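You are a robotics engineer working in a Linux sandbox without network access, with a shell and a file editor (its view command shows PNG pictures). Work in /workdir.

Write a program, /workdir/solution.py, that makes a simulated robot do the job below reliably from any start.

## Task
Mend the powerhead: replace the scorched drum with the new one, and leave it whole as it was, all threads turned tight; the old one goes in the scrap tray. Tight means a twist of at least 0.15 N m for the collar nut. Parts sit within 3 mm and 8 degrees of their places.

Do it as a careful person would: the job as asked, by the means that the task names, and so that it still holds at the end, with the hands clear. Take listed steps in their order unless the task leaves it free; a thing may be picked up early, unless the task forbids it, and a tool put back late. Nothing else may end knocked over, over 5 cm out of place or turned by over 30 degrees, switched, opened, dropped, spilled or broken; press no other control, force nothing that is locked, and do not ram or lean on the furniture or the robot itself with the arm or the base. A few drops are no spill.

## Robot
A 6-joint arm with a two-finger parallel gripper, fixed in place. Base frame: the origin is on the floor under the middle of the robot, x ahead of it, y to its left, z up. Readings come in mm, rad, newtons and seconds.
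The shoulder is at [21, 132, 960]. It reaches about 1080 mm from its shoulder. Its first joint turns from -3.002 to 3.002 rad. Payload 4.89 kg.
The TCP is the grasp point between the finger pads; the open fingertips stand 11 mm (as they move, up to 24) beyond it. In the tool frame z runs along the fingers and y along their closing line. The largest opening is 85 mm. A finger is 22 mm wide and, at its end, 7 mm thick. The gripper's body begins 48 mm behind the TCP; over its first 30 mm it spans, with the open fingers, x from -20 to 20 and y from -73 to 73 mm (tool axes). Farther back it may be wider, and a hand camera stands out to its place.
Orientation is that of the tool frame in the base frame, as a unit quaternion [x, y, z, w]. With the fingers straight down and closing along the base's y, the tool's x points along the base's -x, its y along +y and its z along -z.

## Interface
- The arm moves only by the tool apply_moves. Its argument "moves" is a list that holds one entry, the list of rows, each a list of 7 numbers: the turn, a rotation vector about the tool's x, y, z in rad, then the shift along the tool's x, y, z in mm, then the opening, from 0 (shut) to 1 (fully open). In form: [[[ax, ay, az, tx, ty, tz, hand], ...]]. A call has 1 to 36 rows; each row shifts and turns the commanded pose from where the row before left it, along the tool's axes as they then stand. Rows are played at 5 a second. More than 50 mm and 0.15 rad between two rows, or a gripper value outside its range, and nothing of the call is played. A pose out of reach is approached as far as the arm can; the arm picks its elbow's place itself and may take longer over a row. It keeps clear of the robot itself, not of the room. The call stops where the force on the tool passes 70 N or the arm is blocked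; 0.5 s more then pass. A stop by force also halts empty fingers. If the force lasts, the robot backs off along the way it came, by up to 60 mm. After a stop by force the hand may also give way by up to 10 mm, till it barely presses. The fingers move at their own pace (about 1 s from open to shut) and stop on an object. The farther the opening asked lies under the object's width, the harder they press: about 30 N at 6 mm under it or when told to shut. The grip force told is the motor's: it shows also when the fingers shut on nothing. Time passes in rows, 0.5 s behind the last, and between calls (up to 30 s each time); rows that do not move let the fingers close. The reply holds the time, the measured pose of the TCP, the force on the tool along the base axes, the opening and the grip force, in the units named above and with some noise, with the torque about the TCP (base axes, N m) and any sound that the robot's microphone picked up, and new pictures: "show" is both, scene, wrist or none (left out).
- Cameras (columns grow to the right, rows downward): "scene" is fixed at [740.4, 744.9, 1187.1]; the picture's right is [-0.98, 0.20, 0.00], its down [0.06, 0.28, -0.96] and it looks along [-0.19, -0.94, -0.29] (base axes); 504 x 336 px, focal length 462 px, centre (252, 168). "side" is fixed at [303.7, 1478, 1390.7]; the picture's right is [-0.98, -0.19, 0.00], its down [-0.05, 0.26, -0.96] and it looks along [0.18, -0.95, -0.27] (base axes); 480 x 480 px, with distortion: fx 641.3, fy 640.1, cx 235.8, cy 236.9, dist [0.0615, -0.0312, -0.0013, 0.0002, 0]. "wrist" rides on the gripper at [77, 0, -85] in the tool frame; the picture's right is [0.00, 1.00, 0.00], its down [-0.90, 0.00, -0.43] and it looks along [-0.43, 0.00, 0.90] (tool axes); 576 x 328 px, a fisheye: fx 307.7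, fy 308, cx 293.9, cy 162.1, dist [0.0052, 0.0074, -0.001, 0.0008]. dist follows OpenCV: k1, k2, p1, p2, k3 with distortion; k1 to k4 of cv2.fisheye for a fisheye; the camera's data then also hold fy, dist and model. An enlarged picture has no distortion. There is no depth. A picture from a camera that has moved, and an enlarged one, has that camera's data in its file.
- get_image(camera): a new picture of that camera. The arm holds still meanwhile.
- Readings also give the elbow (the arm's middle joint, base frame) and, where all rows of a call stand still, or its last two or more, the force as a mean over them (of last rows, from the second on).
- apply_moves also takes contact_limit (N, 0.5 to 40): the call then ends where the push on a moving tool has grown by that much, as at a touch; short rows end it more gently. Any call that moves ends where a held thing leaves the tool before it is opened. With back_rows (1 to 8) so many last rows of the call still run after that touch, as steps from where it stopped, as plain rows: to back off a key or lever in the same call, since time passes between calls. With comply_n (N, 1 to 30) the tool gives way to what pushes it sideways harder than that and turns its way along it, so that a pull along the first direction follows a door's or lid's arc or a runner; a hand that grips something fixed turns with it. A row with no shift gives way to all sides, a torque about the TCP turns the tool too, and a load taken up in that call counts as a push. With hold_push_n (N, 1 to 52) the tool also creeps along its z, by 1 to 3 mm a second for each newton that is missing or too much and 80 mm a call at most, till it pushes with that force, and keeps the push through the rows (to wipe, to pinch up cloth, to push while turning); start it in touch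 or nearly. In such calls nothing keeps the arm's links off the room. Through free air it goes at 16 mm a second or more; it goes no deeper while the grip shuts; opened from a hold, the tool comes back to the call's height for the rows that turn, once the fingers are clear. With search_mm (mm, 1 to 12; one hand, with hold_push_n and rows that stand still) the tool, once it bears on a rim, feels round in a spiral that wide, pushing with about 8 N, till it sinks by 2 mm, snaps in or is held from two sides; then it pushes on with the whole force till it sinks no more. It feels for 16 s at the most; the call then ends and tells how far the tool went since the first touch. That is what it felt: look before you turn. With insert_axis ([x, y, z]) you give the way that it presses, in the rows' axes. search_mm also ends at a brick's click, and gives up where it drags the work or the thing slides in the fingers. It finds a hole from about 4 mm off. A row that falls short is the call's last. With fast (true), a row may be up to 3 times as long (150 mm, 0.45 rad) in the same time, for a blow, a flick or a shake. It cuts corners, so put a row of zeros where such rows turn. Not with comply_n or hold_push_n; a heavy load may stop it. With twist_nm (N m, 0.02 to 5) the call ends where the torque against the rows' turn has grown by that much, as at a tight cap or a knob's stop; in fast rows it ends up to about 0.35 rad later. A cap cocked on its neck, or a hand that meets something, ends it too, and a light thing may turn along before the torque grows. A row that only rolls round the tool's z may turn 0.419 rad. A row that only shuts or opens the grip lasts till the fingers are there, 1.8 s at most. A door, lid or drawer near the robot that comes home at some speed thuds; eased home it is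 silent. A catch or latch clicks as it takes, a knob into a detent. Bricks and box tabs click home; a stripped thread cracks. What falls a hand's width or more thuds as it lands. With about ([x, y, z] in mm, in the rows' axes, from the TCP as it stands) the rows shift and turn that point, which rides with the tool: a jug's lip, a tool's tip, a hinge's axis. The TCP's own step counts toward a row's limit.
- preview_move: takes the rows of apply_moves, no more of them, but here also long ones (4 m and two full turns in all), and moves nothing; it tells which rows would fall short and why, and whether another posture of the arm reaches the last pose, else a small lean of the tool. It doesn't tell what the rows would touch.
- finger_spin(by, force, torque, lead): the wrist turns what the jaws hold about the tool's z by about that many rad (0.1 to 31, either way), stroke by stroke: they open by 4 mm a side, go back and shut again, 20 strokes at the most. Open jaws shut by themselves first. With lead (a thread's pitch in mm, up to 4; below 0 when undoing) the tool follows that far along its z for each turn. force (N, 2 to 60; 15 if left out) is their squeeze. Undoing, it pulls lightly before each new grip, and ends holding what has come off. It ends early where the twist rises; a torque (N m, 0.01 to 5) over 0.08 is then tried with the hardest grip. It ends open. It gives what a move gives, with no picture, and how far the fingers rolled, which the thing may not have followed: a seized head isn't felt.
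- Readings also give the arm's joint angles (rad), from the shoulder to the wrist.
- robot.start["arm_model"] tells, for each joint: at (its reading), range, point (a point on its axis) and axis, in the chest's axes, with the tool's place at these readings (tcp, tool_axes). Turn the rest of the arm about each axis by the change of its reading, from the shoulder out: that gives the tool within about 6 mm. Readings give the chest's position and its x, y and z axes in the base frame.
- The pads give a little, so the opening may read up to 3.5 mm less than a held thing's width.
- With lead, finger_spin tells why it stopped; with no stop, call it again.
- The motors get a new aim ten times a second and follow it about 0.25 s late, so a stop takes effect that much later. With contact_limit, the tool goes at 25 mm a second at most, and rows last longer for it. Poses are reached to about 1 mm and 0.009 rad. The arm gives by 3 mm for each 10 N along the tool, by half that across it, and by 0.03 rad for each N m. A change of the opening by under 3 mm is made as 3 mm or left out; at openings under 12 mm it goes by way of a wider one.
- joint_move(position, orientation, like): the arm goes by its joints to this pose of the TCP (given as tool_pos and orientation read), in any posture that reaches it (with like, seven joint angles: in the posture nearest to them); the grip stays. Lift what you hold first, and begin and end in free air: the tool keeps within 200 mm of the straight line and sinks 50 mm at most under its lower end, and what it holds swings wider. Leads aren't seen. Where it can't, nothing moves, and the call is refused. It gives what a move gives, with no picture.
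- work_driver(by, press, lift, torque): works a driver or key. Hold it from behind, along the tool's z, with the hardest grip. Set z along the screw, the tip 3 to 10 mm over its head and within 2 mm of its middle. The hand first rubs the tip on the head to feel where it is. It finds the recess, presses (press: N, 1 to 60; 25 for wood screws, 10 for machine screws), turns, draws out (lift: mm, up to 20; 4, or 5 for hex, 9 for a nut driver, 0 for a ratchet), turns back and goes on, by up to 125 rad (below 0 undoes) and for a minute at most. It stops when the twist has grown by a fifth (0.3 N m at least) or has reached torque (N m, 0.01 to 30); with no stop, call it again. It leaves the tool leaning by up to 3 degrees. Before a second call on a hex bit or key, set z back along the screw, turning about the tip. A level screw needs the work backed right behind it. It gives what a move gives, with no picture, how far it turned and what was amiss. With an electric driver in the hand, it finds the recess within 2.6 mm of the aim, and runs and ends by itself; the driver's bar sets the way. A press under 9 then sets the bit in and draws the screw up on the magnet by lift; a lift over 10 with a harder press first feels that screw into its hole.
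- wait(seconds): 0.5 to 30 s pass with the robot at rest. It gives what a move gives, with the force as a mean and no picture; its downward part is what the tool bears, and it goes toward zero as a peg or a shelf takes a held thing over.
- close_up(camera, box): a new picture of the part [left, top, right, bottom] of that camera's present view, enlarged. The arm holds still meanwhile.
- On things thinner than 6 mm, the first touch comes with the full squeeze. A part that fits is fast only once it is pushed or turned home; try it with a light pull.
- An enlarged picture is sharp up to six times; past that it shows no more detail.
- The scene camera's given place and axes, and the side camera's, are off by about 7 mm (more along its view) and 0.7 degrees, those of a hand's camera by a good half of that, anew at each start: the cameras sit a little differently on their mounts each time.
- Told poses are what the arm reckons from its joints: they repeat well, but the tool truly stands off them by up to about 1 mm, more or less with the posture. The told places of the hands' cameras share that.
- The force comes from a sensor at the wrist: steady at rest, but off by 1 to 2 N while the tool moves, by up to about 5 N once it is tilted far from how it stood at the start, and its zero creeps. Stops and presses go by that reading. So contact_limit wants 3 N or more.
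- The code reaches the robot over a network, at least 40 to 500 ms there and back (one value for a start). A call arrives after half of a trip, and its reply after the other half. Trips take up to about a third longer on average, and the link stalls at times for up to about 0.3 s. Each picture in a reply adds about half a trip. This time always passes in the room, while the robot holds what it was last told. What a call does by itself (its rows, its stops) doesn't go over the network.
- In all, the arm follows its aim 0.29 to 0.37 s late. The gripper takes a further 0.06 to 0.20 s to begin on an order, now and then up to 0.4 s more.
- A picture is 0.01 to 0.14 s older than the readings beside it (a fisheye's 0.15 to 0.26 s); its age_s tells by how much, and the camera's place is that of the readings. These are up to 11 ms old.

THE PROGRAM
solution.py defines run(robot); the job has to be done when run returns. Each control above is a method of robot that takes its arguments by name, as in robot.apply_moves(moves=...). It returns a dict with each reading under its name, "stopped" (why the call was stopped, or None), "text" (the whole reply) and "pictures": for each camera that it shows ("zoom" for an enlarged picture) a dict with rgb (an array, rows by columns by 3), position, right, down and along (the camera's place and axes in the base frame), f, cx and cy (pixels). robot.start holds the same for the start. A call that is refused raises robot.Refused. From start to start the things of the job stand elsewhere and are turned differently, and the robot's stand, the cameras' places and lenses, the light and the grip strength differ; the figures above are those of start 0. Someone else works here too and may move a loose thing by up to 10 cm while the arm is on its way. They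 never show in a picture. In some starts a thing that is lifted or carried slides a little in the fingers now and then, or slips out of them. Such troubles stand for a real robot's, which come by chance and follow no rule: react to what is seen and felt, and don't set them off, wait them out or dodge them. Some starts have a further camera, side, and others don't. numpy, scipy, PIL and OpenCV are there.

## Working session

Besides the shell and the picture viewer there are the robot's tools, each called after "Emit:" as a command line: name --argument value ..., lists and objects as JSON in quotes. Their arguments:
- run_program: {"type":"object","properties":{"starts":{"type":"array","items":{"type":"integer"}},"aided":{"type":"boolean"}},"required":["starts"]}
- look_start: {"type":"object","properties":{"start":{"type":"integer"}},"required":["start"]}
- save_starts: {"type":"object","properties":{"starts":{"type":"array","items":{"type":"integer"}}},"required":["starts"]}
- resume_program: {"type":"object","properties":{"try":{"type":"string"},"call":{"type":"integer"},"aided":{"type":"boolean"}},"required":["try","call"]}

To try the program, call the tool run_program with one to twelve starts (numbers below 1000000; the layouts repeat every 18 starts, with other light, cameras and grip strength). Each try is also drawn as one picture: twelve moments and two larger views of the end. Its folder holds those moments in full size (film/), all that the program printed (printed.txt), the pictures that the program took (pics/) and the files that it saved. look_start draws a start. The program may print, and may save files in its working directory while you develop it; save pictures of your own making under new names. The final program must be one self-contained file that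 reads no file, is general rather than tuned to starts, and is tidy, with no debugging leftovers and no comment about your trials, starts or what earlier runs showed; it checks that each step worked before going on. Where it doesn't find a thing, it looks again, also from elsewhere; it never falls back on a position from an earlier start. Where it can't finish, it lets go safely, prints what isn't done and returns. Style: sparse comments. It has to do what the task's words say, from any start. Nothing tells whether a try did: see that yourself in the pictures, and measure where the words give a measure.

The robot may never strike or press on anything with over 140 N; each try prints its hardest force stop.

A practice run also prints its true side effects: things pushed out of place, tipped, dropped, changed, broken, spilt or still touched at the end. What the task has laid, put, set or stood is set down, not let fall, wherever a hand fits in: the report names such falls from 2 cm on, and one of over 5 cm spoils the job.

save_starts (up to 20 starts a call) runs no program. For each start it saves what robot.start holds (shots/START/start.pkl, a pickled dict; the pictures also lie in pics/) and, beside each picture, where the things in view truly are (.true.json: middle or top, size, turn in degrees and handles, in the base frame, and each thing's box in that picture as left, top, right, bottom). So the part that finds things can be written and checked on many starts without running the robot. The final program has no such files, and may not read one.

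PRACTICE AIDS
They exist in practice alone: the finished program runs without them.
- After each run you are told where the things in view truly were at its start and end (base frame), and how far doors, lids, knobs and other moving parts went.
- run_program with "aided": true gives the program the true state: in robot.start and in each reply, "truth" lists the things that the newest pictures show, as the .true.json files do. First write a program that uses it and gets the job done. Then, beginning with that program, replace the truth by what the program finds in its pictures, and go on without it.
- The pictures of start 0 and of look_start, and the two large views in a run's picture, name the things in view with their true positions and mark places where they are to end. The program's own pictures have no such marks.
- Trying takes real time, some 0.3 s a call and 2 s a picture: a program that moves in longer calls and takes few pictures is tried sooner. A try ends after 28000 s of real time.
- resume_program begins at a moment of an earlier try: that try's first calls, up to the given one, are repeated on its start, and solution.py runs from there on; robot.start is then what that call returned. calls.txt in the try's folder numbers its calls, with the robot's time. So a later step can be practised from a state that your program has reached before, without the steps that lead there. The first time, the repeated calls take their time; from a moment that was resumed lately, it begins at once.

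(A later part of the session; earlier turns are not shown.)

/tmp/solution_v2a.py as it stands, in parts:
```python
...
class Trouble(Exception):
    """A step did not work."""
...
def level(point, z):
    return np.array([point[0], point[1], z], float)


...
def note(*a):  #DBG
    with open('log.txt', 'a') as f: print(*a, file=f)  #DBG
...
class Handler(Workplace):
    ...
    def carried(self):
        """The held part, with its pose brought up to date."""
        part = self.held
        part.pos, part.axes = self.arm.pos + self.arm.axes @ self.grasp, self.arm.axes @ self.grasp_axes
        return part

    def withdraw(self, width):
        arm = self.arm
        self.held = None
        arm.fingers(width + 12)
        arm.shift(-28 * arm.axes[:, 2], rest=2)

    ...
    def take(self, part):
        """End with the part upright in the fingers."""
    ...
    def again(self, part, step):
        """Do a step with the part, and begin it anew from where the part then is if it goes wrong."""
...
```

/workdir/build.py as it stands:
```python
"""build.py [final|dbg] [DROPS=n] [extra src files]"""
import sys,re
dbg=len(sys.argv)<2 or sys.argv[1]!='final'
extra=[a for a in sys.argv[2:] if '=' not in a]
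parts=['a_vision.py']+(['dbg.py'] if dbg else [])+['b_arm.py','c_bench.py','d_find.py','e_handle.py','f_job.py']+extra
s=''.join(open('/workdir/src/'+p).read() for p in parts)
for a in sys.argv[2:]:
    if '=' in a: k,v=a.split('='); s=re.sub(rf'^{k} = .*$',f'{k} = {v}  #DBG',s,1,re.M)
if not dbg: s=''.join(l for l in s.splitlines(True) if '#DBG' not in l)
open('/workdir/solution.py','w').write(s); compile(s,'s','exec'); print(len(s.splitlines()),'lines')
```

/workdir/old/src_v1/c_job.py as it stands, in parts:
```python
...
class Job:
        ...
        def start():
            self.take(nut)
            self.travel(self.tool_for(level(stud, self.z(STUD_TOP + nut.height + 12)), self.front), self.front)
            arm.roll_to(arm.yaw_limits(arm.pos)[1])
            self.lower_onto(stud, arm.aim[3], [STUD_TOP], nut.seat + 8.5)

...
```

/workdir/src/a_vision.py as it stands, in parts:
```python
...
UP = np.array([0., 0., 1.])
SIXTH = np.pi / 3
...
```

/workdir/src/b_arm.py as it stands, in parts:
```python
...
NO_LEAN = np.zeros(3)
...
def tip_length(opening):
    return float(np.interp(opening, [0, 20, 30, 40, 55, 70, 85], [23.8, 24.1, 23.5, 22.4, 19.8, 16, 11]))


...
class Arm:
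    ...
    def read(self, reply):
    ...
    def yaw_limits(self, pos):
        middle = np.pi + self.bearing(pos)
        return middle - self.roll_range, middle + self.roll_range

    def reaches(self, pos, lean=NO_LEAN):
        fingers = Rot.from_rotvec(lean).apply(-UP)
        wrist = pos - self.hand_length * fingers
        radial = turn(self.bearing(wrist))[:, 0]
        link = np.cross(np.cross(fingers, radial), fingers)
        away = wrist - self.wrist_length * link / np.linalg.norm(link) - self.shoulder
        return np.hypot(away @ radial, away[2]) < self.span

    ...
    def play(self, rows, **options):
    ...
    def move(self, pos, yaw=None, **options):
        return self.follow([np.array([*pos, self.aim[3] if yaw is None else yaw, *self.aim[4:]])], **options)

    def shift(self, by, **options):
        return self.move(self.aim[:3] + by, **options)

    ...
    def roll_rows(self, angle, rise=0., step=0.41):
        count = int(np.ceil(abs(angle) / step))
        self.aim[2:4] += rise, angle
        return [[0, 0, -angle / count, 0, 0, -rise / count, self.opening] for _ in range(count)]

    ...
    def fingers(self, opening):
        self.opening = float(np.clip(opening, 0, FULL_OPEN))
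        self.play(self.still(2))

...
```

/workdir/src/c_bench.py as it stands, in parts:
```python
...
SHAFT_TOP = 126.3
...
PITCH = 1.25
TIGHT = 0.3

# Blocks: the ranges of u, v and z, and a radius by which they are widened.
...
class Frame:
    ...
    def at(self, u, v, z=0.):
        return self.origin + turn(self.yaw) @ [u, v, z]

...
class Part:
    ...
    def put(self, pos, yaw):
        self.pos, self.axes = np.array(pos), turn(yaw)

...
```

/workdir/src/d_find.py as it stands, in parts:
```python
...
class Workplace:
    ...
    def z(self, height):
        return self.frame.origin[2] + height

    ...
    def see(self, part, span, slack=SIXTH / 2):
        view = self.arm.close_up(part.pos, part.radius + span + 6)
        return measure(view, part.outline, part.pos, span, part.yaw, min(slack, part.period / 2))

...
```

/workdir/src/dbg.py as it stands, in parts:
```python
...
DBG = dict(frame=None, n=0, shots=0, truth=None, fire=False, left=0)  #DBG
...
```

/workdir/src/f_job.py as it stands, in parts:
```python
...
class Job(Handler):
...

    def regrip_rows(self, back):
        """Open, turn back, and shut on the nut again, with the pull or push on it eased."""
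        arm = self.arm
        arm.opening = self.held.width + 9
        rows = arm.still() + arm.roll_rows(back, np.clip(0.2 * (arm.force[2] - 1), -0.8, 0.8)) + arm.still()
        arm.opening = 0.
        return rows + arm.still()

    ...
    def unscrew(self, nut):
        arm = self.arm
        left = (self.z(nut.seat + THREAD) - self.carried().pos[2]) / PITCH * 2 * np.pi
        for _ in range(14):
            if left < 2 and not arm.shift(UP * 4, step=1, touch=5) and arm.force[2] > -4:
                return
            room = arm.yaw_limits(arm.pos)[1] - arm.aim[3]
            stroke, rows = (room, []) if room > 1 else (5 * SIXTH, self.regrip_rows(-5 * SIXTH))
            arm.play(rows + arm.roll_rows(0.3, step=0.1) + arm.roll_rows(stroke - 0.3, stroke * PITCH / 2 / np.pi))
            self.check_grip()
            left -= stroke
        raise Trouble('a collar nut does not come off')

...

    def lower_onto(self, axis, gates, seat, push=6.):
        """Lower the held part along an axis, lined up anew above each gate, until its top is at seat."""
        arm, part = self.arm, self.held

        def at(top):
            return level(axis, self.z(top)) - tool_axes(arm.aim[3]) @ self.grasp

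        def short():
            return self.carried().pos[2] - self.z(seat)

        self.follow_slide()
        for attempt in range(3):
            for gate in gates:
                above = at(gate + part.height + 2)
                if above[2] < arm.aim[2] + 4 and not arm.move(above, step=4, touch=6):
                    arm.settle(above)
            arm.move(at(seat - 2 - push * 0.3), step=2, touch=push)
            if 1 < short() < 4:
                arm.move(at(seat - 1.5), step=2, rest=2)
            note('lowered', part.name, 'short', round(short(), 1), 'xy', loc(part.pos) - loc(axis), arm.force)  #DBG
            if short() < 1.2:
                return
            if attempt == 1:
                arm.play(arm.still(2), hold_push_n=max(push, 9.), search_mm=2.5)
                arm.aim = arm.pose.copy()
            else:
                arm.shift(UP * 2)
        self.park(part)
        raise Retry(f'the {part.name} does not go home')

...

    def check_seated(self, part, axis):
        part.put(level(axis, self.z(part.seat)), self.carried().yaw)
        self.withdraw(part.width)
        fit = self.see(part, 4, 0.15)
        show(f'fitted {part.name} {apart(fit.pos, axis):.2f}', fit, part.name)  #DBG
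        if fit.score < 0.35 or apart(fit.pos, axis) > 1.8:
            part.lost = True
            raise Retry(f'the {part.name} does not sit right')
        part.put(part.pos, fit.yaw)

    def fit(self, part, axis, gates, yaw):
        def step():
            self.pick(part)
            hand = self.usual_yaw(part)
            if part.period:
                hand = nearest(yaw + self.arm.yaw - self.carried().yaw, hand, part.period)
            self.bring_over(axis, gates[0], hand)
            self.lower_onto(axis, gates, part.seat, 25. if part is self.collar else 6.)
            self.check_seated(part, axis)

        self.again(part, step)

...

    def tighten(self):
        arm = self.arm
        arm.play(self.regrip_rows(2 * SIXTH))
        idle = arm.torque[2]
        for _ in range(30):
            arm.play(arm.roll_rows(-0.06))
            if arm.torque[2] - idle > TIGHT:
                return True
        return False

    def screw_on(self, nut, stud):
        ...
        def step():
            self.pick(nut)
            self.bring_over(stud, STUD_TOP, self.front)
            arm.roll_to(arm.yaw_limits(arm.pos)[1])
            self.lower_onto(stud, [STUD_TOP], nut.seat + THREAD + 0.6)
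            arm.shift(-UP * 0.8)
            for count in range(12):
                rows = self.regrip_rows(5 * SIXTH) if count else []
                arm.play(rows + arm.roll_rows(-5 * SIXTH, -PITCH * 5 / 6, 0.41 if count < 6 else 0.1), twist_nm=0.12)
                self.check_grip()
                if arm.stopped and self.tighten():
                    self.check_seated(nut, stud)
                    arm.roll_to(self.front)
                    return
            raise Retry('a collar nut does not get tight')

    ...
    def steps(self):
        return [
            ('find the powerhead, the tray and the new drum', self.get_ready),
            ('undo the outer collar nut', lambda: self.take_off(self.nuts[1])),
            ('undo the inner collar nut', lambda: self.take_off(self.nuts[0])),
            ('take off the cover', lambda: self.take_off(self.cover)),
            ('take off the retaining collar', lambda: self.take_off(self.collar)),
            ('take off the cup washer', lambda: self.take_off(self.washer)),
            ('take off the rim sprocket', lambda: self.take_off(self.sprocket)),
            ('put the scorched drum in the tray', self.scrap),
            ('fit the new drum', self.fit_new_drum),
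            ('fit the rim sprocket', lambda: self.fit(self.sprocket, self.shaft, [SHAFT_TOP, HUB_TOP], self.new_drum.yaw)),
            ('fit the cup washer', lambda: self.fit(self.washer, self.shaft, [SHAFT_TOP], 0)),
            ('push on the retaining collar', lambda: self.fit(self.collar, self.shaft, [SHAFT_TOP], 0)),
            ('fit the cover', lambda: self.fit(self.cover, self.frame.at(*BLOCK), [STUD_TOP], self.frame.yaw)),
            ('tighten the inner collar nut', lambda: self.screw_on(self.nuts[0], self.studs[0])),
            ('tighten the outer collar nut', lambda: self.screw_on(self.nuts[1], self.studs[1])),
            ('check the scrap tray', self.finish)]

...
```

```bash
cd /workdir && head -50 runs/016_start0/printed.txt | cut -c1-170; grep -c pop runs/016_start0/printed.txt
```

```text
start z 866.0 f [-1.7, 2.1, 20.5] w 18.1  
    [('cup washer', [619.0, -209.0, 838.0], [835.0, 841.0]), ('retaining collar', [619.0, -209.0, 843.0], [838.0, 849.0])]
dz1.5 {} z 866.0 f [-1.23, 2.07, 18.16] w 18.1  
dz1.5 {} z 866.1 f [-0.2, 1.39, 13.89] w 18.1  
dz1.5 {} z 866.1 f [0.33, 1.08, 11.36] w 18.1  
dz1.5 {} z 866.1 f [0.69, 0.68, 9.09] w 18.1  
dz1.5 {} z 866.2 f [1.14, 0.1, 4.82] w 18.1  
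dz1.5 {} z 866.2 f [-0.09, 0.24, 2.99] w 18.1  
dz1.5 {} z 867.2 f [-0.04, 0.02, 0.02] w 18.1  
dz1.5 {} z 868.1 f [-0.01, -0.2, -0.08] w 18.1  
dz1.5 {} z 870.1 f [-0.14, -0.13, -0.26] w 18.1  
dz1.5 {} z 871.3 f [0.03, -0.14, -0.47] w 18.1  
dz1.5 {} z 873.1 f [-0.03, -0.05, -0.37] w 18.1  
dz1.5 {} z 874.9 f [-0.21, -0.16, -0.56] w 18.1  
dz1.5 {} z 875.8 f [-0.08, 0.03, -0.44] w 18.1  
dz1.5 {} z 877.9 f [0.11, -0.2, -0.63] w 18.1  
dz1.5 {} z 878.8 f [-0.04, -0.06, -0.77] w 18.1  
dz1.5 {} z 880.8 f [0.09, -0.24, -0.57] w 18.1  
    [('cup washer', [619.0, -209.0, 838.0], [835.0, 841.0]), ('retaining collar', [619.0, -209.0, 858.0], [852.0, 864.0])]
--- push 12
dz-12 {'contact_limit': 4.0} z 869.0 f [0.2, 0.2, 0.0] w 18.1  
dz-1.5 {} z 867.0 f [-0.03, -0.2, 0.09] w 18.1  
dz-1.5 {} z 866.4 f [-0.17, -0.19, 0.82] w 18.1  
dz-1.5 {} z 866.3 f [-0.71, 0.18, 4.61] w 18.1  
dz-1.5 {} z 866.3 f [-1.14, 0.45, 6.99] w 18.1  
dz-1.5 {} z 866.2 f [0.12, 0.71, 10.84] w 18.1  
dz-1.5 {} z 866.2 f [-2.64, 1.64, 13.9] w 18.1  
    [('cup washer', [619.0, -209.0, 838.0], [835.0, 841.0]), ('retaining collar', [619.0, -209.0, 843.0], [838.0, 849.0])]
dz1.5 {} z 866.2 f [0.08, 0.78, 11.23] w 18.1  
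dz1.5 {} z 866.2 f [0.55, 0.39, 8.92] w 18.1  
dz1.5 {} z 866.3 f [-0.75, 0.28, 4.93] w 18.1  
dz1.5 {} z 866.3 f [1.56, -0.23, 2.67] w 18.1  
dz1.5 {} z 867.2 f [0.59, 0.08, -0.06] w 18.1  
dz1.5 {} z 869.0 f [0.07, -0.01, 0.04] w 18.1  
dz1.5 {} z 869.8 f [0.11, 0.03, -0.18] w 18.1  
dz1.5 {} z 872.1 f [0.14, -0.14, -0.24] w 18.1  
    [('cup washer', [619.0, -209.0, 838.0], [835.0, 841.0]), ('retaining collar', [618.0, -209.0, 849.0], [843.0, 855.0])]
--- push 22
dz-12 {'contact_limit': 4.0} z 866.3 f [0.0, 0.0, 0.8] w 18.1 stopped in row 8: the force on the tool  
dz-1.5 {} z 866.2 f [-0.4, 0.4, 3.96] w 18.1  
dz-1.5 {} z 866.2 f [-0.88, 0.68, 7.01] w 18.1  
dz-1.5 {} z 866.1 f [-1.34, 1.04, 9.39] w 18.1  
dz-1.5 {} z 866.1 f [-0.14, 1.38, 13.28] w 18.1  
dz-1.5 {} z 866.0 f [-2.83, 2.17, 16.2] w 18.1  
dz-1.5 {} z 866.0 f [-1.65, 2.31, 20.07] w 18.1  
dz-1.5 {} z 865.7 f [-1.9, 2.56, 21.6] w 18.1  
dz-1.5 {} z 864.3 f [-2.11, 2.35, 21.97] w 18.1  
dz-1.5 {} z 864.2 f [-3.1, 3.08, 26.46] w 18.1  
    [('cup washer', [619.0, -209.0, 837.0], [834.0, 841.0]), ('retaining collar', [619.0, -209.0, 843.0], [837.0, 849.0])]
dz1.5 {} z 864.3 f [-2.34, 2.56, 22.53] w 18.1  
0
```

```bash
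cd /workdir && cat > solution.py <<'E'
import numpy as np
def run(robot):
    def show(tag,r):
        print(tag, 'z',r['tool_pos'][2],'f',r.get('mean force',r['ft_force']),'w',r['gripper_width'],(r['stopped'] or '')[:40],r.get('heard',''))
    def mv(dz,n=1,hand=0.,rest=0,**k):
        r=robot.apply_moves(moves=[[[0,0,0,0,0,-dz/n,hand]]*n+[[0]*6+[hand]]*rest],**k); show(f'dz{dz} {k or ""}',r); return r
    def truth():
        r=robot.get_image(camera='wrist')
        print('   ',[(t['name'],t.get('centre'),t.get('foot_top_z')) for t in r['truth'] if 'collar' in t['name'] and 'nut' not in t['name'] or 'washer' in t['name']])
    mv(9,rest=2)
    mv(0,hand=30/85,rest=2)
    mv(12,hand=30/85,rest=2)
    mv(0,hand=8/85,rest=2)
    mv(-12,n=12,hand=8/85,contact_limit=4.)
    for k in range(22):
        r=mv(-1.5,hand=8/85,rest=2)
        if r['mean force'][2]>45: break
    truth()
    mv(25,hand=8/85,rest=2)
    r=mv(0,hand=30/85,rest=2); truth()
    r=mv(866.3-r['tool_pos'][2],n=3,hand=30/85,rest=2)
    mv(0,rest=2)
    for k in range(26):
        r=mv(1.,rest=2)
        if r.get('heard') or r['tool_pos'][2]>720+150: break
    truth()
E
```

```text
(no output)
```

Emit:
resume_program --try "015_start0" --call 228 --aided true

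```text
start 0: the program ran to its end; ended at 499 s after 36 calls; force stops 0; side effects: clutch side clip is still touched; picture: runs/017_start0/film.png
truly, at the start (base frame, mm): new drum middle [746.0, -3.0, 734.0], turned 161.0 degrees; clutch cover middle [586.0, -241.0, 846.0], turned -135.0 degrees; collar nut middle [564.0, -263.0, 859.0], turned -135.0 degrees; collar nut middle [530.0, -297.0, 859.0], turned -135.0 degrees; scorched drum middle [619.0, -209.0, 821.0], turned -135.0 degrees; scrap tray top [841.0, -113.0, 724.0], turned -135.0 degrees
truly, at the end (base frame, mm): new drum middle [619.0, -209.0, 821.0], turned 165.0 degrees; rim sprocket middle [619.0, -209.0, 829.0], turned -134.0 degrees; cup washer middle [619.0, -209.0, 838.0], turned -135.0 degrees; clutch cover middle [248.0, -616.0, 740.0], turned -135.0 degrees; retaining collar middle [618.0, -210.0, 851.0], turned -135.0 degrees; collar nut middle [352.0, -516.0, 726.0], turned 164.0 degrees; collar nut middle [308.0, -472.0, 726.0], turned 164.0 degrees; scorched drum middle [839.0, -115.0, 738.0], turned -135.0 degrees; scrap tray top [841.0, -113.0, 724.0], turned -135.0 degrees; clutch leaflet middle [730.0, -444.0, 853.0], turned -129.0 degrees; scrap tray middle [841.0, -113.0, 734.0], turned -135.0 degrees; clutch parts board middle [410.0, -396.0, 729.0], turned -135.0 degrees
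dz9  z 866.6 f [1.31, -0.21, 1.6] w 18.1  
dz0  z 865.2 f [0.29, -0.35, 0.48] w 30.0  
dz12  z 877.8 f [0.02, -0.11, -0.26] w 30.0  
dz0  z 877.8 f [0.15, -0.27, -0.49] w 8.0  
dz-12 {'contact_limit': 4.0} z 872.9 f [0.3, -0.3, 0.4] w 8.0 stopped in row 7: the force on the tool  
dz-1.5  z 872.8 f [0.02, -0.01, 2.38] w 8.0  
dz-1.5  z 872.7 f [-0.6, 0.4, 6.89] w 8.0  
dz-1.5  z 872.7 f [-0.96, 0.67, 9.31] w 8.0  
dz-1.5  z 872.6 f [-1.91, 1.33, 13.74] w 8.0  
dz-1.5  z 872.6 f [-0.01, 1.0, 15.86] w 8.0  
dz-1.5  z 872.5 f [-3.23, 2.43, 20.52] w 8.0  
dz-1.5  z 871.4 f [-1.3, 2.22, 21.32] w 8.0  snap
dz-1.5  z 871.4 f [-4.13, 3.13, 25.66] w 8.0  
dz-1.5  z 871.4 f [-2.37, 2.51, 27.75] w 8.0  
dz-1.5  z 871.4 f [-4.78, 3.78, 30.35] w 8.0  
dz-1.5  z 871.3 f [-3.68, 3.29, 34.42] w 8.0  
dz-1.5  z 871.3 f [-5.9, 4.83, 37.1] w 8.4  
dz-1.5  z 871.3 f [-4.88, 4.24, 41.27] w 8.4  
dz-1.5  z 871.3 f [-5.22, 4.53, 43.5] w 8.4  
dz-1.5  z 871.2 f [-7.95, 6.5, 48.29] w 8.7  
    [('cup washer', [619.0, -209.0, 838.0], [835.0, 841.0]), ('retaining collar', [619.0, -209.0, 842.0], [837.0, 848.0])]
dz25  z 875.3 f [0.2, -0.12, 0.38] w 8.0  
dz0  z 875.4 f [0.15, -0.17, -0.33] w 30.0  
    [('cup washer', [619.0, -209.0, 838.0], [835.0, 841.0]), ('retaining collar', [619.0, -209.0, 842.0], [837.0, 848.0])]
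dz-9.100000000000023  z 866.3 f [-0.15, 0.09, 0.42] w 30.0  
dz0  z 866.4 f [1.14, 1.06, 0.76] w 18.1  
dz1.0  z 866.4 f [1.61, 2.7, 0.49] w 18.1  
dz1.0  z 866.4 f [2.1, 2.42, -1.42] w 18.1  
dz1.0  z 866.4 f [2.55, 2.07, -3.65] w 18.1  
dz1.0  z 866.4 f [3.16, 1.82, -5.92] w 18.1  
dz1.0  z 866.4 f [3.69, 1.46, -8.42] w 18.1  
dz1.0  z 866.4 f [4.16, 1.15, -10.47] w 18.1  
dz1.0  z 866.4 f [4.64, 0.85, -12.77] w 18.1  
dz1.0  z 866.4 f [5.2, 0.47, -15.3] w 18.1  
dz1.0  z 875.7 f [0.94, 0.32, -3.41] w 18.1  pop
    [('cup washer', [619.0, -209.0, 838.0], [835.0, 841.0]), ('retaining collar', [618.0, -210.0, 851.0], [846.0, 857.0])]
```

```bash
cd /workdir && awk '/===== undo the outer/,/===== undo the inner/' runs/015_start0/log.txt | head -14 | cut -c1-150; grep -n " \(7[0-9]\|8[0-9]\)\.[0-9] s" runs/015_start0/calls.txt | tr '\n' ';'; grep -n " 59[01]\.[0-9] s" runs/015_start0/calls.txt | tr '\n' ';'
cat > solution.py <<'E'
import numpy as np
from scipy.spatial.transform import Rotation as R
def run(robot):
    def yaw(r):
        a=R.from_quat(r['orientation']).as_matrix(); return round(np.degrees(np.arctan2(a[1,0],a[0,0])),1)
    def mv(a,n=1,hand=0.,rest=1,**k):
        r=robot.apply_moves(moves=[[[0,0,-a/n,0,0,0,hand]]*n+[[0]*6+[hand]]*rest],**k)
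        print(f'{a:.2f} y{yaw(r)} tz{r["torque"][2]} w{r["gripper_width"]} {r.get("heard","")}',end=' | '); return r
    print(yaw(robot.start),robot.start['torque'])
    for k in range(30): mv(0.025)
    print()
    for k in range(40):
        r=mv(-0.05)
        if r.get('heard'): break
E
```

```text
===== undo the outer collar nut
  [55] travel<spot n=13  p=[124.7  -0.4 195.8] d=[ 0.3  0.5 -0.8] yaw=135 f=[ 0.15 -0.05  0.02] tz=-0.02 w=39.5  
spot collar nut #13: [125.   0. 145.] yaw=-135.1 s=0.76 T[ 77.4   0.1 139.2] y-135 t0 z[852.0, 865.0] T[125.5   0.1 139.2] y-135 t0 z[852.0, 865.0]
  [57] grip<take n=2  p=[125.4  -1.3 174.6] d=[-0.4  1.3 -0.6] yaw=135 f=[-0.4 -0.2  1. ] tz=0.0 w=31.5  
  [58] grip<take n=4 [5.0] p=[125.4  -0.7 159.9] d=[-0.4  0.7  0. ] yaw=135 f=[-0.3 -0.3  0. ] tz=-0.02 w=31.5  
  [59] settle<grip n=1  p=[125.4  -0.7 160.1] d=[-0.4  0.7 -1. ] yaw=135 f=[-0.2 -0.3  0.2] tz=-0.03 w=31.5  
  [60] settle<grip n=1  p=[124.7  -0.1 159.1] d=[0.3 0.1 0. ] yaw=135 f=[-0.6 -0.8  0.5] tz=-0.01 w=31.5  
  [61] fingers<shut_on n=2  p=[125.1  -0.1 159.1] d=[-0.1  0.1  0. ] yaw=135 f=[-1.22 -0.93  0.74] tz=-0.02 w=18.8  
hold [-0.05  0.19 14.07] 18.8
gripped collar nut #14: [125.1  -0.1 145. ] yaw=-135.0 s=0.58 T[ 77.4   0.1 139.2] y-135 t0 z[852.0, 865.0] T[125.5   0.1 139.2] y-135 t0 z[852.0, 865
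hold [ 0.07  0.13 14.07] 18.8
  [64] unscrew<pick n=10  p=[125.2   0.1 159.8] d=[-0.2 -0.1 -0.2] yaw=296 f=[-0.4  0.   0.2] tz=-0.08 w=18.8  
  [73] unscrew<pick n=32  p=[125.2   0.6 160.8] d=[-0.2 -0.6 -0.3] yaw=296 f=[-0.6 -2.7  0.1] tz=-0.04 w=18.8  
  [81] unscrew<pick n=32  p=[125.3   0.1 161.8] d=[-0.3 -0.1 -0.4] yaw=296 f=[-0.5 -1.1  0.2] tz=-0.05 w=18.8  
40:40 72.9 s apply_moves;41:41 81.2 s apply_moves;42:42 89.3 s apply_moves;285:285 590.7 s apply_moves;
```

Emit:
resume_program --try "015_start0" --call 37

```text
start 0: the program ran to its end; ended at 138 s after 70 calls; force stops 0; side effects: clutch side nut1 is still touched; picture: runs/018_start0/film.png
truly, at the start (base frame, mm): new drum middle [746.0, -3.0, 734.0], turned 161.0 degrees; clutch cover middle [586.0, -241.0, 846.0], turned -135.0 degrees; collar nut middle [564.0, -263.0, 859.0], turned -135.0 degrees; collar nut middle [530.0, -297.0, 859.0], turned -135.0 degrees; scorched drum middle [619.0, -209.0, 821.0], turned -135.0 degrees; scrap tray top [841.0, -113.0, 724.0], turned -135.0 degrees
truly, at the end (base frame, mm): new drum middle [746.0, -3.0, 734.0], turned 161.0 degrees; clutch cover middle [586.0, -241.0, 846.0], turned -135.0 degrees; collar nut middle [564.0, -263.0, 859.0], turned -135.0 degrees; collar nut middle [530.0, -297.0, 859.0], turned -153.0 degrees; scorched drum middle [619.0, -209.0, 821.0], turned -135.0 degrees; scrap tray top [841.0, -113.0, 724.0], turned -135.0 degrees; clutch parts board middle [410.0, -396.0, 729.0], turned -135.0 degrees; clutch leaflet middle [730.0, -444.0, 853.0], turned -129.0 degrees; scrap tray middle [841.0, -113.0, 734.0], turned -135.0 degrees
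134.7 [-0.01, -0.09, -0.02]
0.03 y136.1 tz-0.07 w18.8  | 0.03 y137.5 tz-0.09 w18.8  | 0.03 y139.0 tz-0.1 w18.8  | 0.03 y140.4 tz-0.08 w18.8  | 0.03 y141.9 tz0.0 w18.8  | 0.03 y143.3 tz-0.05 w18.8  | 0.03 y144.8 tz-0.05 w18.8  | 0.03 y146.2 tz-0.05 w18.8  | 0.03 y147.6 tz-0.05 w18.8  | 0.03 y148.8 tz-0.04 w18.8  | 0.03 y150.3 tz-0.04 w18.8  | 0.03 y151.9 tz-0.03 w18.8  | 0.03 y153.3 tz-0.06 w18.8  | 0.03 y154.8 tz-0.04 w18.8  | 0.03 y155.9 tz-0.03 w18.8  | 0.03 y157.5 tz-0.03 w18.8  | 0.03 y159.0 tz-0.03 w18.8  | 0.03 y160.5 tz-0.04 w18.8  | 0.03 y161.7 tz-0.02 w18.8  | 0.03 y163.2 tz-0.03 w18.8  | 0.03 y164.7 tz-0.02 w18.8  | 0.03 y166.1 tz-0.03 w18.8  | 0.03 y167.6 tz-0.05 w18.8  | 0.03 y169.1 tz-0.04 w18.8  | 0.03 y170.6 tz-0.04 w18.8  | 0.03 y171.9 tz-0.04 w18.8  | 0.03 y173.3 tz-0.04 w18.8  | 0.03 y175.0 tz-0.02 w18.8  | 0.03 y175.9 tz-0.01 w18.8  | 0.03 y177.5 tz-0.03 w18.8  | 
-0.05 y175.0 tz0.01 w18.8  | -0.05 y172.0 tz0.0 w18.8  | -0.05 y169.2 tz0.01 w18.8  | -0.05 y166.2 tz0.0 w18.8  | -0.05 y163.6 tz0.01 w18.8  | -0.05 y160.5 tz0.0 w18.8  | -0.05 y157.7 tz0.02 w18.8  | -0.05 y154.8 tz0.0 w18.8  | -0.05 y151.8 tz0.01 w18.8  | -0.05 y149.1 tz0.01 w18.8  | -0.05 y146.1 tz0.01 w18.8  | -0.05 y143.6 tz0.03 w18.8  | -0.05 y140.7 tz0.0 w18.8  | -0.05 y137.5 tz0.07 w18.8  | -0.05 y135.1 tz0.07 w18.8  | -0.05 y132.2 tz0.09 w18.8  | -0.05 y129.4 tz0.17 w18.8  | -0.05 y126.6 tz0.26 w19.2  | -0.05 y123.8 tz0.28 w19.2  | -0.05 y120.9 tz0.33 w19.2  | -0.05 y118.3 tz0.4 w19.2  | -0.05 y115.3 tz0.44 w19.6  | -0.05 y112.6 tz0.44 w19.9  | -0.05 y109.8 tz0.34 w20.3  | -0.05 y106.7 tz0.31 w20.7  | -0.05 y103.8 tz0.33 w20.7  | -0.05 y100.9 tz0.27 w21.3  | -0.05 y98.1 tz0.27 w21.7  | -0.05 y95.2 tz0.22 w21.7  | -0.05 y92.3 tz0.19 w21.7  | -0.05 y89.4 tz0.14 w22.0  | -0.05 y86.5 tz0.17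 w22.0  | -0.05 y83.5 tz0.12 w22.0  | -0.05 y80.5 tz0.08 w21.7  | -0.05 y77.7 tz0.05 w21.7  | -0.05 y74.7 tz0.03 w21.3  | -0.05 y71.7 tz-0.01 w21.3  | -0.05 y69.1 tz-0.1 w20.7  | -0.05 y66.1 tz-0.08 w20.3  | -0.05 y63.1 tz-0.12 w19.9  |
```

Emit:
resume_program --try "015_start0" --call 285

```text
start 0: the program ran to its end; ended at 668 s after 70 calls; force stops 0; side effects: clutch side nut0 is still touched; picture: runs/019_start0/film.png
truly, at the start (base frame, mm): new drum middle [746.0, -3.0, 734.0], turned 161.0 degrees; clutch cover middle [586.0, -241.0, 846.0], turned -135.0 degrees; collar nut middle [564.0, -263.0, 859.0], turned -135.0 degrees; collar nut middle [530.0, -297.0, 859.0], turned -135.0 degrees; scorched drum middle [619.0, -209.0, 821.0], turned -135.0 degrees; scrap tray top [841.0, -113.0, 724.0], turned -135.0 degrees
truly, at the end (base frame, mm): new drum middle [619.0, -209.0, 821.0], turned 165.0 degrees; rim sprocket middle [619.0, -209.0, 829.0], turned -134.0 degrees; cup washer middle [619.0, -209.0, 838.0], turned -135.0 degrees; clutch cover middle [586.0, -242.0, 846.0], turned -135.0 degrees; collar nut middle [564.0, -263.0, 859.0], turned -50.0 degrees; collar nut middle [308.0, -472.0, 726.0], turned 164.0 degrees; scorched drum middle [839.0, -115.0, 738.0], turned -135.0 degrees; scrap tray top [841.0, -113.0, 724.0], turned -135.0 degrees; clutch leaflet middle [730.0, -444.0, 853.0], turned -129.0 degrees; clutch parts board middle [410.0, -396.0, 729.0], turned -135.0 degrees; scrap tray middle [841.0, -113.0, 734.0], turned -135.0 degrees
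-76.1 [0.05, -0.01, 0.33]
0.03 y-75.3 tz-0.12 w19.2  | 0.03 y-74.2 tz-0.25 w19.2  | 0.03 y-72.9 tz-0.21 w19.2  | 0.03 y-71.2 tz-0.23 w19.2  | 0.03 y-69.9 tz-0.24 w19.2  | 0.03 y-68.1 tz-0.22 w19.2  | 0.03 y-66.7 tz-0.18 w19.2  | 0.03 y-65.3 tz-0.05 w19.2  | 0.03 y-64.0 tz-0.15 w19.2  | 0.03 y-62.7 tz-0.12 w19.2  | 0.03 y-61.2 tz-0.08 w19.2  | 0.03 y-59.6 tz-0.09 w19.2  | 0.03 y-58.2 tz-0.07 w19.2  | 0.03 y-56.7 tz-0.08 w19.2  | 0.03 y-55.2 tz-0.05 w19.2  | 0.03 y-53.7 tz-0.06 w19.2  | 0.03 y-52.3 tz-0.04 w19.2  | 0.03 y-50.8 tz-0.07 w19.2  | 0.03 y-49.4 tz-0.04 w19.2  | 0.03 y-47.9 tz-0.05 w19.2  | 0.03 y-46.5 tz-0.07 w19.2  | 0.03 y-45.5 tz-0.05 w19.2  | 0.03 y-45.5 tz-0.05 w19.2  | 0.03 y-45.2 tz-0.02 w19.2  | 0.03 y-45.2 tz-0.01 w19.2  | 0.03 y-44.8 tz-0.03 w19.2  | 0.03 y-44.6 tz-0.01 w19.2  | 0.03 y-44.6 tz-0.02 w19.2  | 0.03 y-44.3 tz-0.02 w19.2  | 0.03 y-44.1 tz-0.03 w19.2  | 
-0.05 y-46.8 tz-0.04 w19.2  | -0.05 y-49.6 tz0.02 w19.2  | -0.05 y-52.5 tz0.0 w19.2  | -0.05 y-55.3 tz0.0 w19.2  | -0.05 y-58.0 tz0.03 w19.2  | -0.05 y-60.9 tz0.07 w19.2  | -0.05 y-63.7 tz0.08 w19.2  | -0.05 y-66.3 tz0.1 w19.2  | -0.05 y-69.3 tz0.15 w19.2  | -0.05 y-72.3 tz0.21 w19.2  | -0.05 y-74.8 tz0.23 w19.6  | -0.05 y-77.7 tz0.32 w19.6  | -0.05 y-80.3 tz0.36 w19.6  | -0.05 y-83.4 tz0.3 w19.9  | -0.05 y-86.3 tz0.25 w20.3  | -0.05 y-89.1 tz0.22 w20.7  | -0.05 y-92.1 tz0.15 w21.3  | -0.05 y-95.0 tz0.15 w21.3  | -0.05 y-98.1 tz0.1 w21.7  | -0.05 y-101.0 tz0.07 w21.7  | -0.05 y-103.5 tz0.03 w22.0  | -0.05 y-106.5 tz0.04 w22.0  | -0.05 y-109.8 tz-0.01 w22.0  | -0.05 y-112.2 tz-0.02 w22.0  | -0.05 y-115.4 tz-0.02 w21.7  | -0.05 y-118.1 tz-0.04 w21.7  | -0.05 y-121.6 tz-0.31 w21.3  | -0.05 y-124.0 tz-0.2 w20.7  | -0.05 y-126.8 tz-0.1 w20.3  | -0.05 y-129.6 tz-0.11 w19.9  | -0.05 y-132.5 tz-0.03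 w19.6  | -0.05 y-135.0 tz0.02 w19.2  | -0.05 y-137.9 tz0.15 w19.2  | -0.05 y-140.7 tz0.2 w19.2  | -0.05 y-143.3 tz0.28 w19.2  | -0.05 y-146.2 tz0.31 w19.6  | -0.05 y-149.0 tz0.32 w19.6  | -0.05 y-151.8 tz0.36 w19.6  | -0.05 y-154.9 tz0.36 w19.9  | -0.05 y-157.8 tz0.09 w19.2  |
```

```bash
cd /workdir && grep -h -o "'heard': '[a-z ,]*'" runs/015_start*/log.txt | sort | uniq -c; python3 - <<'E'
def sub(f,*pairs):
    s=open(f).read()
    for a,b in pairs:
        assert s.count(a)==1,(f,a,s.count(a))
        s=s.replace(a,b)
    open(f,'w').write(s)
open('dev/ed.py','w').write('''def sub(f,*pairs):
    f='/workdir/src/'+f; s=open(f).read()
    for a,b in pairs:
        assert s.count(a)==1,(f,a,s.count(a))
        s=s.replace(a,b)
    open(f,'w').write(s)
''')
sub('src/b_arm.py',
("""    def reaches(self, pos, lean=NO_LEAN):""","""    def room(self, way):
        \"\"\"How far the wrist can still roll that way, as a signed angle.\"\"\"
        return self.yaw_limits(self.pos)[way > 0] - self.aim[3]

    def reaches(self, pos, lean=NO_LEAN):"""),
("count = int(np.ceil(abs(angle) / step))","count = int(abs(angle) / step) + 1"))
sub('src/c_bench.py',("TIGHT = 0.3\n","TWIST_AIMED, TWIST_NEEDED = 0.28, 0.2\nCOLLAR_SNAP = 1.2\n"))
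sub('src/f_job.py',
("""    def regrip_rows(self, back):
        \"\"\"Open, turn back, and shut on the nut again, with the pull or push on it eased.\"\"\"
        arm = self.arm
        arm.opening = self.held.width + 9
""","""    def regrip_rows(self, way):
        \"\"\"Open, turn back for a stroke that way, and shut on the nut again, with the pull or push on it eased.\"\"\"
        arm = self.arm
        arm.opening = self.held.width + 9
        back = np.trunc(arm.room(-way) / SIXTH) * SIXTH
"""),
("""            room = arm.yaw_limits(arm.pos)[1] - arm.aim[3]
            stroke, rows = (room, []) if room > 1 else (5 * SIXTH, self.regrip_rows(-5 * SIXTH))
""","""            rows = self.regrip_rows(1) if arm.room(1) < 1 else []
            stroke = arm.room(1)
"""),
("def lower_onto(self, axis, gates, seat, push=6.):","def lower_onto(self, axis, gates, seat):"),
("arm.move(at(seat - 2 - push * 0.3), step=2, touch=push)","arm.move(at(seat - 3.8), step=2, touch=6)"),
("hold_push_n=max(push, 9.)","hold_push_n=9."),
("self.lower_onto(axis, gates, part.seat, 25. if part is self.collar else 6.)","self.lower_onto(axis, gates, part.seat + COLLAR_SNAP * (part is self.collar))"),
("""        part.put(level(axis, self.z(part.seat)), self.carried().yaw)
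        self.withdraw(part.width)
        fit = self.see(part, 4, 0.15)
""","""        part.put(level(axis, self.z(seat)), self.carried().yaw)
        self.withdraw(part.width)
        fit = self.see(part, 4, 0.15)
"""),
("def check_seated(self, part, axis):","def check_seated(self, part, axis, seat):"),
("""    def fit(self, part, axis, gates, yaw):
        def step():""","""    def fit(self, part, axis, gates, yaw=0., proud=0.):
        def step():"""),
("""            self.lower_onto(axis, gates, part.seat + COLLAR_SNAP * (part is self.collar))
            self.check_seated(part, axis)
""","""            self.lower_onto(axis, gates, part.seat + proud)
            self.check_seated(part, axis, part.seat + proud)
"""),
("""    def tighten(self):
        arm = self.arm
        arm.play(self.regrip_rows(2 * SIXTH))
        idle = arm.torque[2]
        for _ in range(30):
            arm.play(arm.roll_rows(-0.06))
            if arm.torque[2] - idle > TIGHT:
                return True
        return False
""","""    def holds_fast(self, part):
        \"\"\"Try the part with a light pull; if it comes along, it stays in the fingers.\"\"\"
        arm = self.arm
        self.take(part)
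        start, idle = arm.aim[:3].copy(), min(arm.force[2], 0)
        for _ in range(5):
            arm.shift(UP, rest=2)
            if arm.force[2] < idle - 2.5:
                arm.move(start)
                self.withdraw(part.width)
                return True
        return False

    def fit_collar(self):
        arm, collar = self.arm, self.collar
        for push in (30, 38, 38):
            self.fit(collar, self.shaft, [SHAFT_TOP], proud=COLLAR_SNAP)
            collar.put(level(self.shaft, self.z(collar.seat)), collar.yaw)
            arm.opening = 8.
            tips_on_top = collar.pos + UP * tip_length(arm.opening)
            arm.move(tips_on_top + UP * 6, rest=3)
            arm.move(tips_on_top - UP * 0.5 * push, step=1, touch=push)
            arm.move(tips_on_top + UP * 14)
            if self.again(collar, lambda: self.holds_fast(collar)):
                return
        raise Trouble('the retaining collar does not snap home')

    def tighten(self):
        \"\"\"Turn on in small steps until the twist is there, or the jaws begin to ride over the nut's corners.\"\"\"
        arm = self.arm
        *opened, shut = self.regrip_rows(-1)
        arm.play(opened)
        idle, twist = arm.torque[2], 0.
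        arm.play([shut])
        width = arm.width
        for _ in range(24):
            arm.play(arm.roll_rows(-0.05))
            twist = max(twist, arm.torque[2] - idle)
            if twist > TWIST_AIMED or arm.width > width + 1:
                break
        note('twist', round(twist, 2), 'idle', idle, width, arm.width, arm.reply['grip_force'])  #DBG
        return twist > TWIST_NEEDED
"""),
("""                rows = self.regrip_rows(5 * SIXTH) if count else []
                arm.play(rows + arm.roll_rows(-5 * SIXTH, -PITCH * 5 / 6, 0.41 if count < 6 else 0.1), twist_nm=0.12)
""","""                rows = self.regrip_rows(-1) if count else []
                stroke = arm.room(-1)
                arm.play(rows + arm.roll_rows(stroke, stroke * PITCH / 2 / np.pi, 0.41 if count < 6 else 0.1), twist_nm=0.12)
"""),
("self.check_seated(nut, stud)","self.check_seated(nut, stud, nut.seat)"),
("lambda: self.fit(self.washer, self.shaft, [SHAFT_TOP], 0))","lambda: self.fit(self.washer, self.shaft, [SHAFT_TOP]))"),
("lambda: self.fit(self.collar, self.shaft, [SHAFT_TOP], 0))","self.fit_collar)"),
)
E
python3 build.py
```

```text
      2 'heard': 'pop'
1534 lines
```

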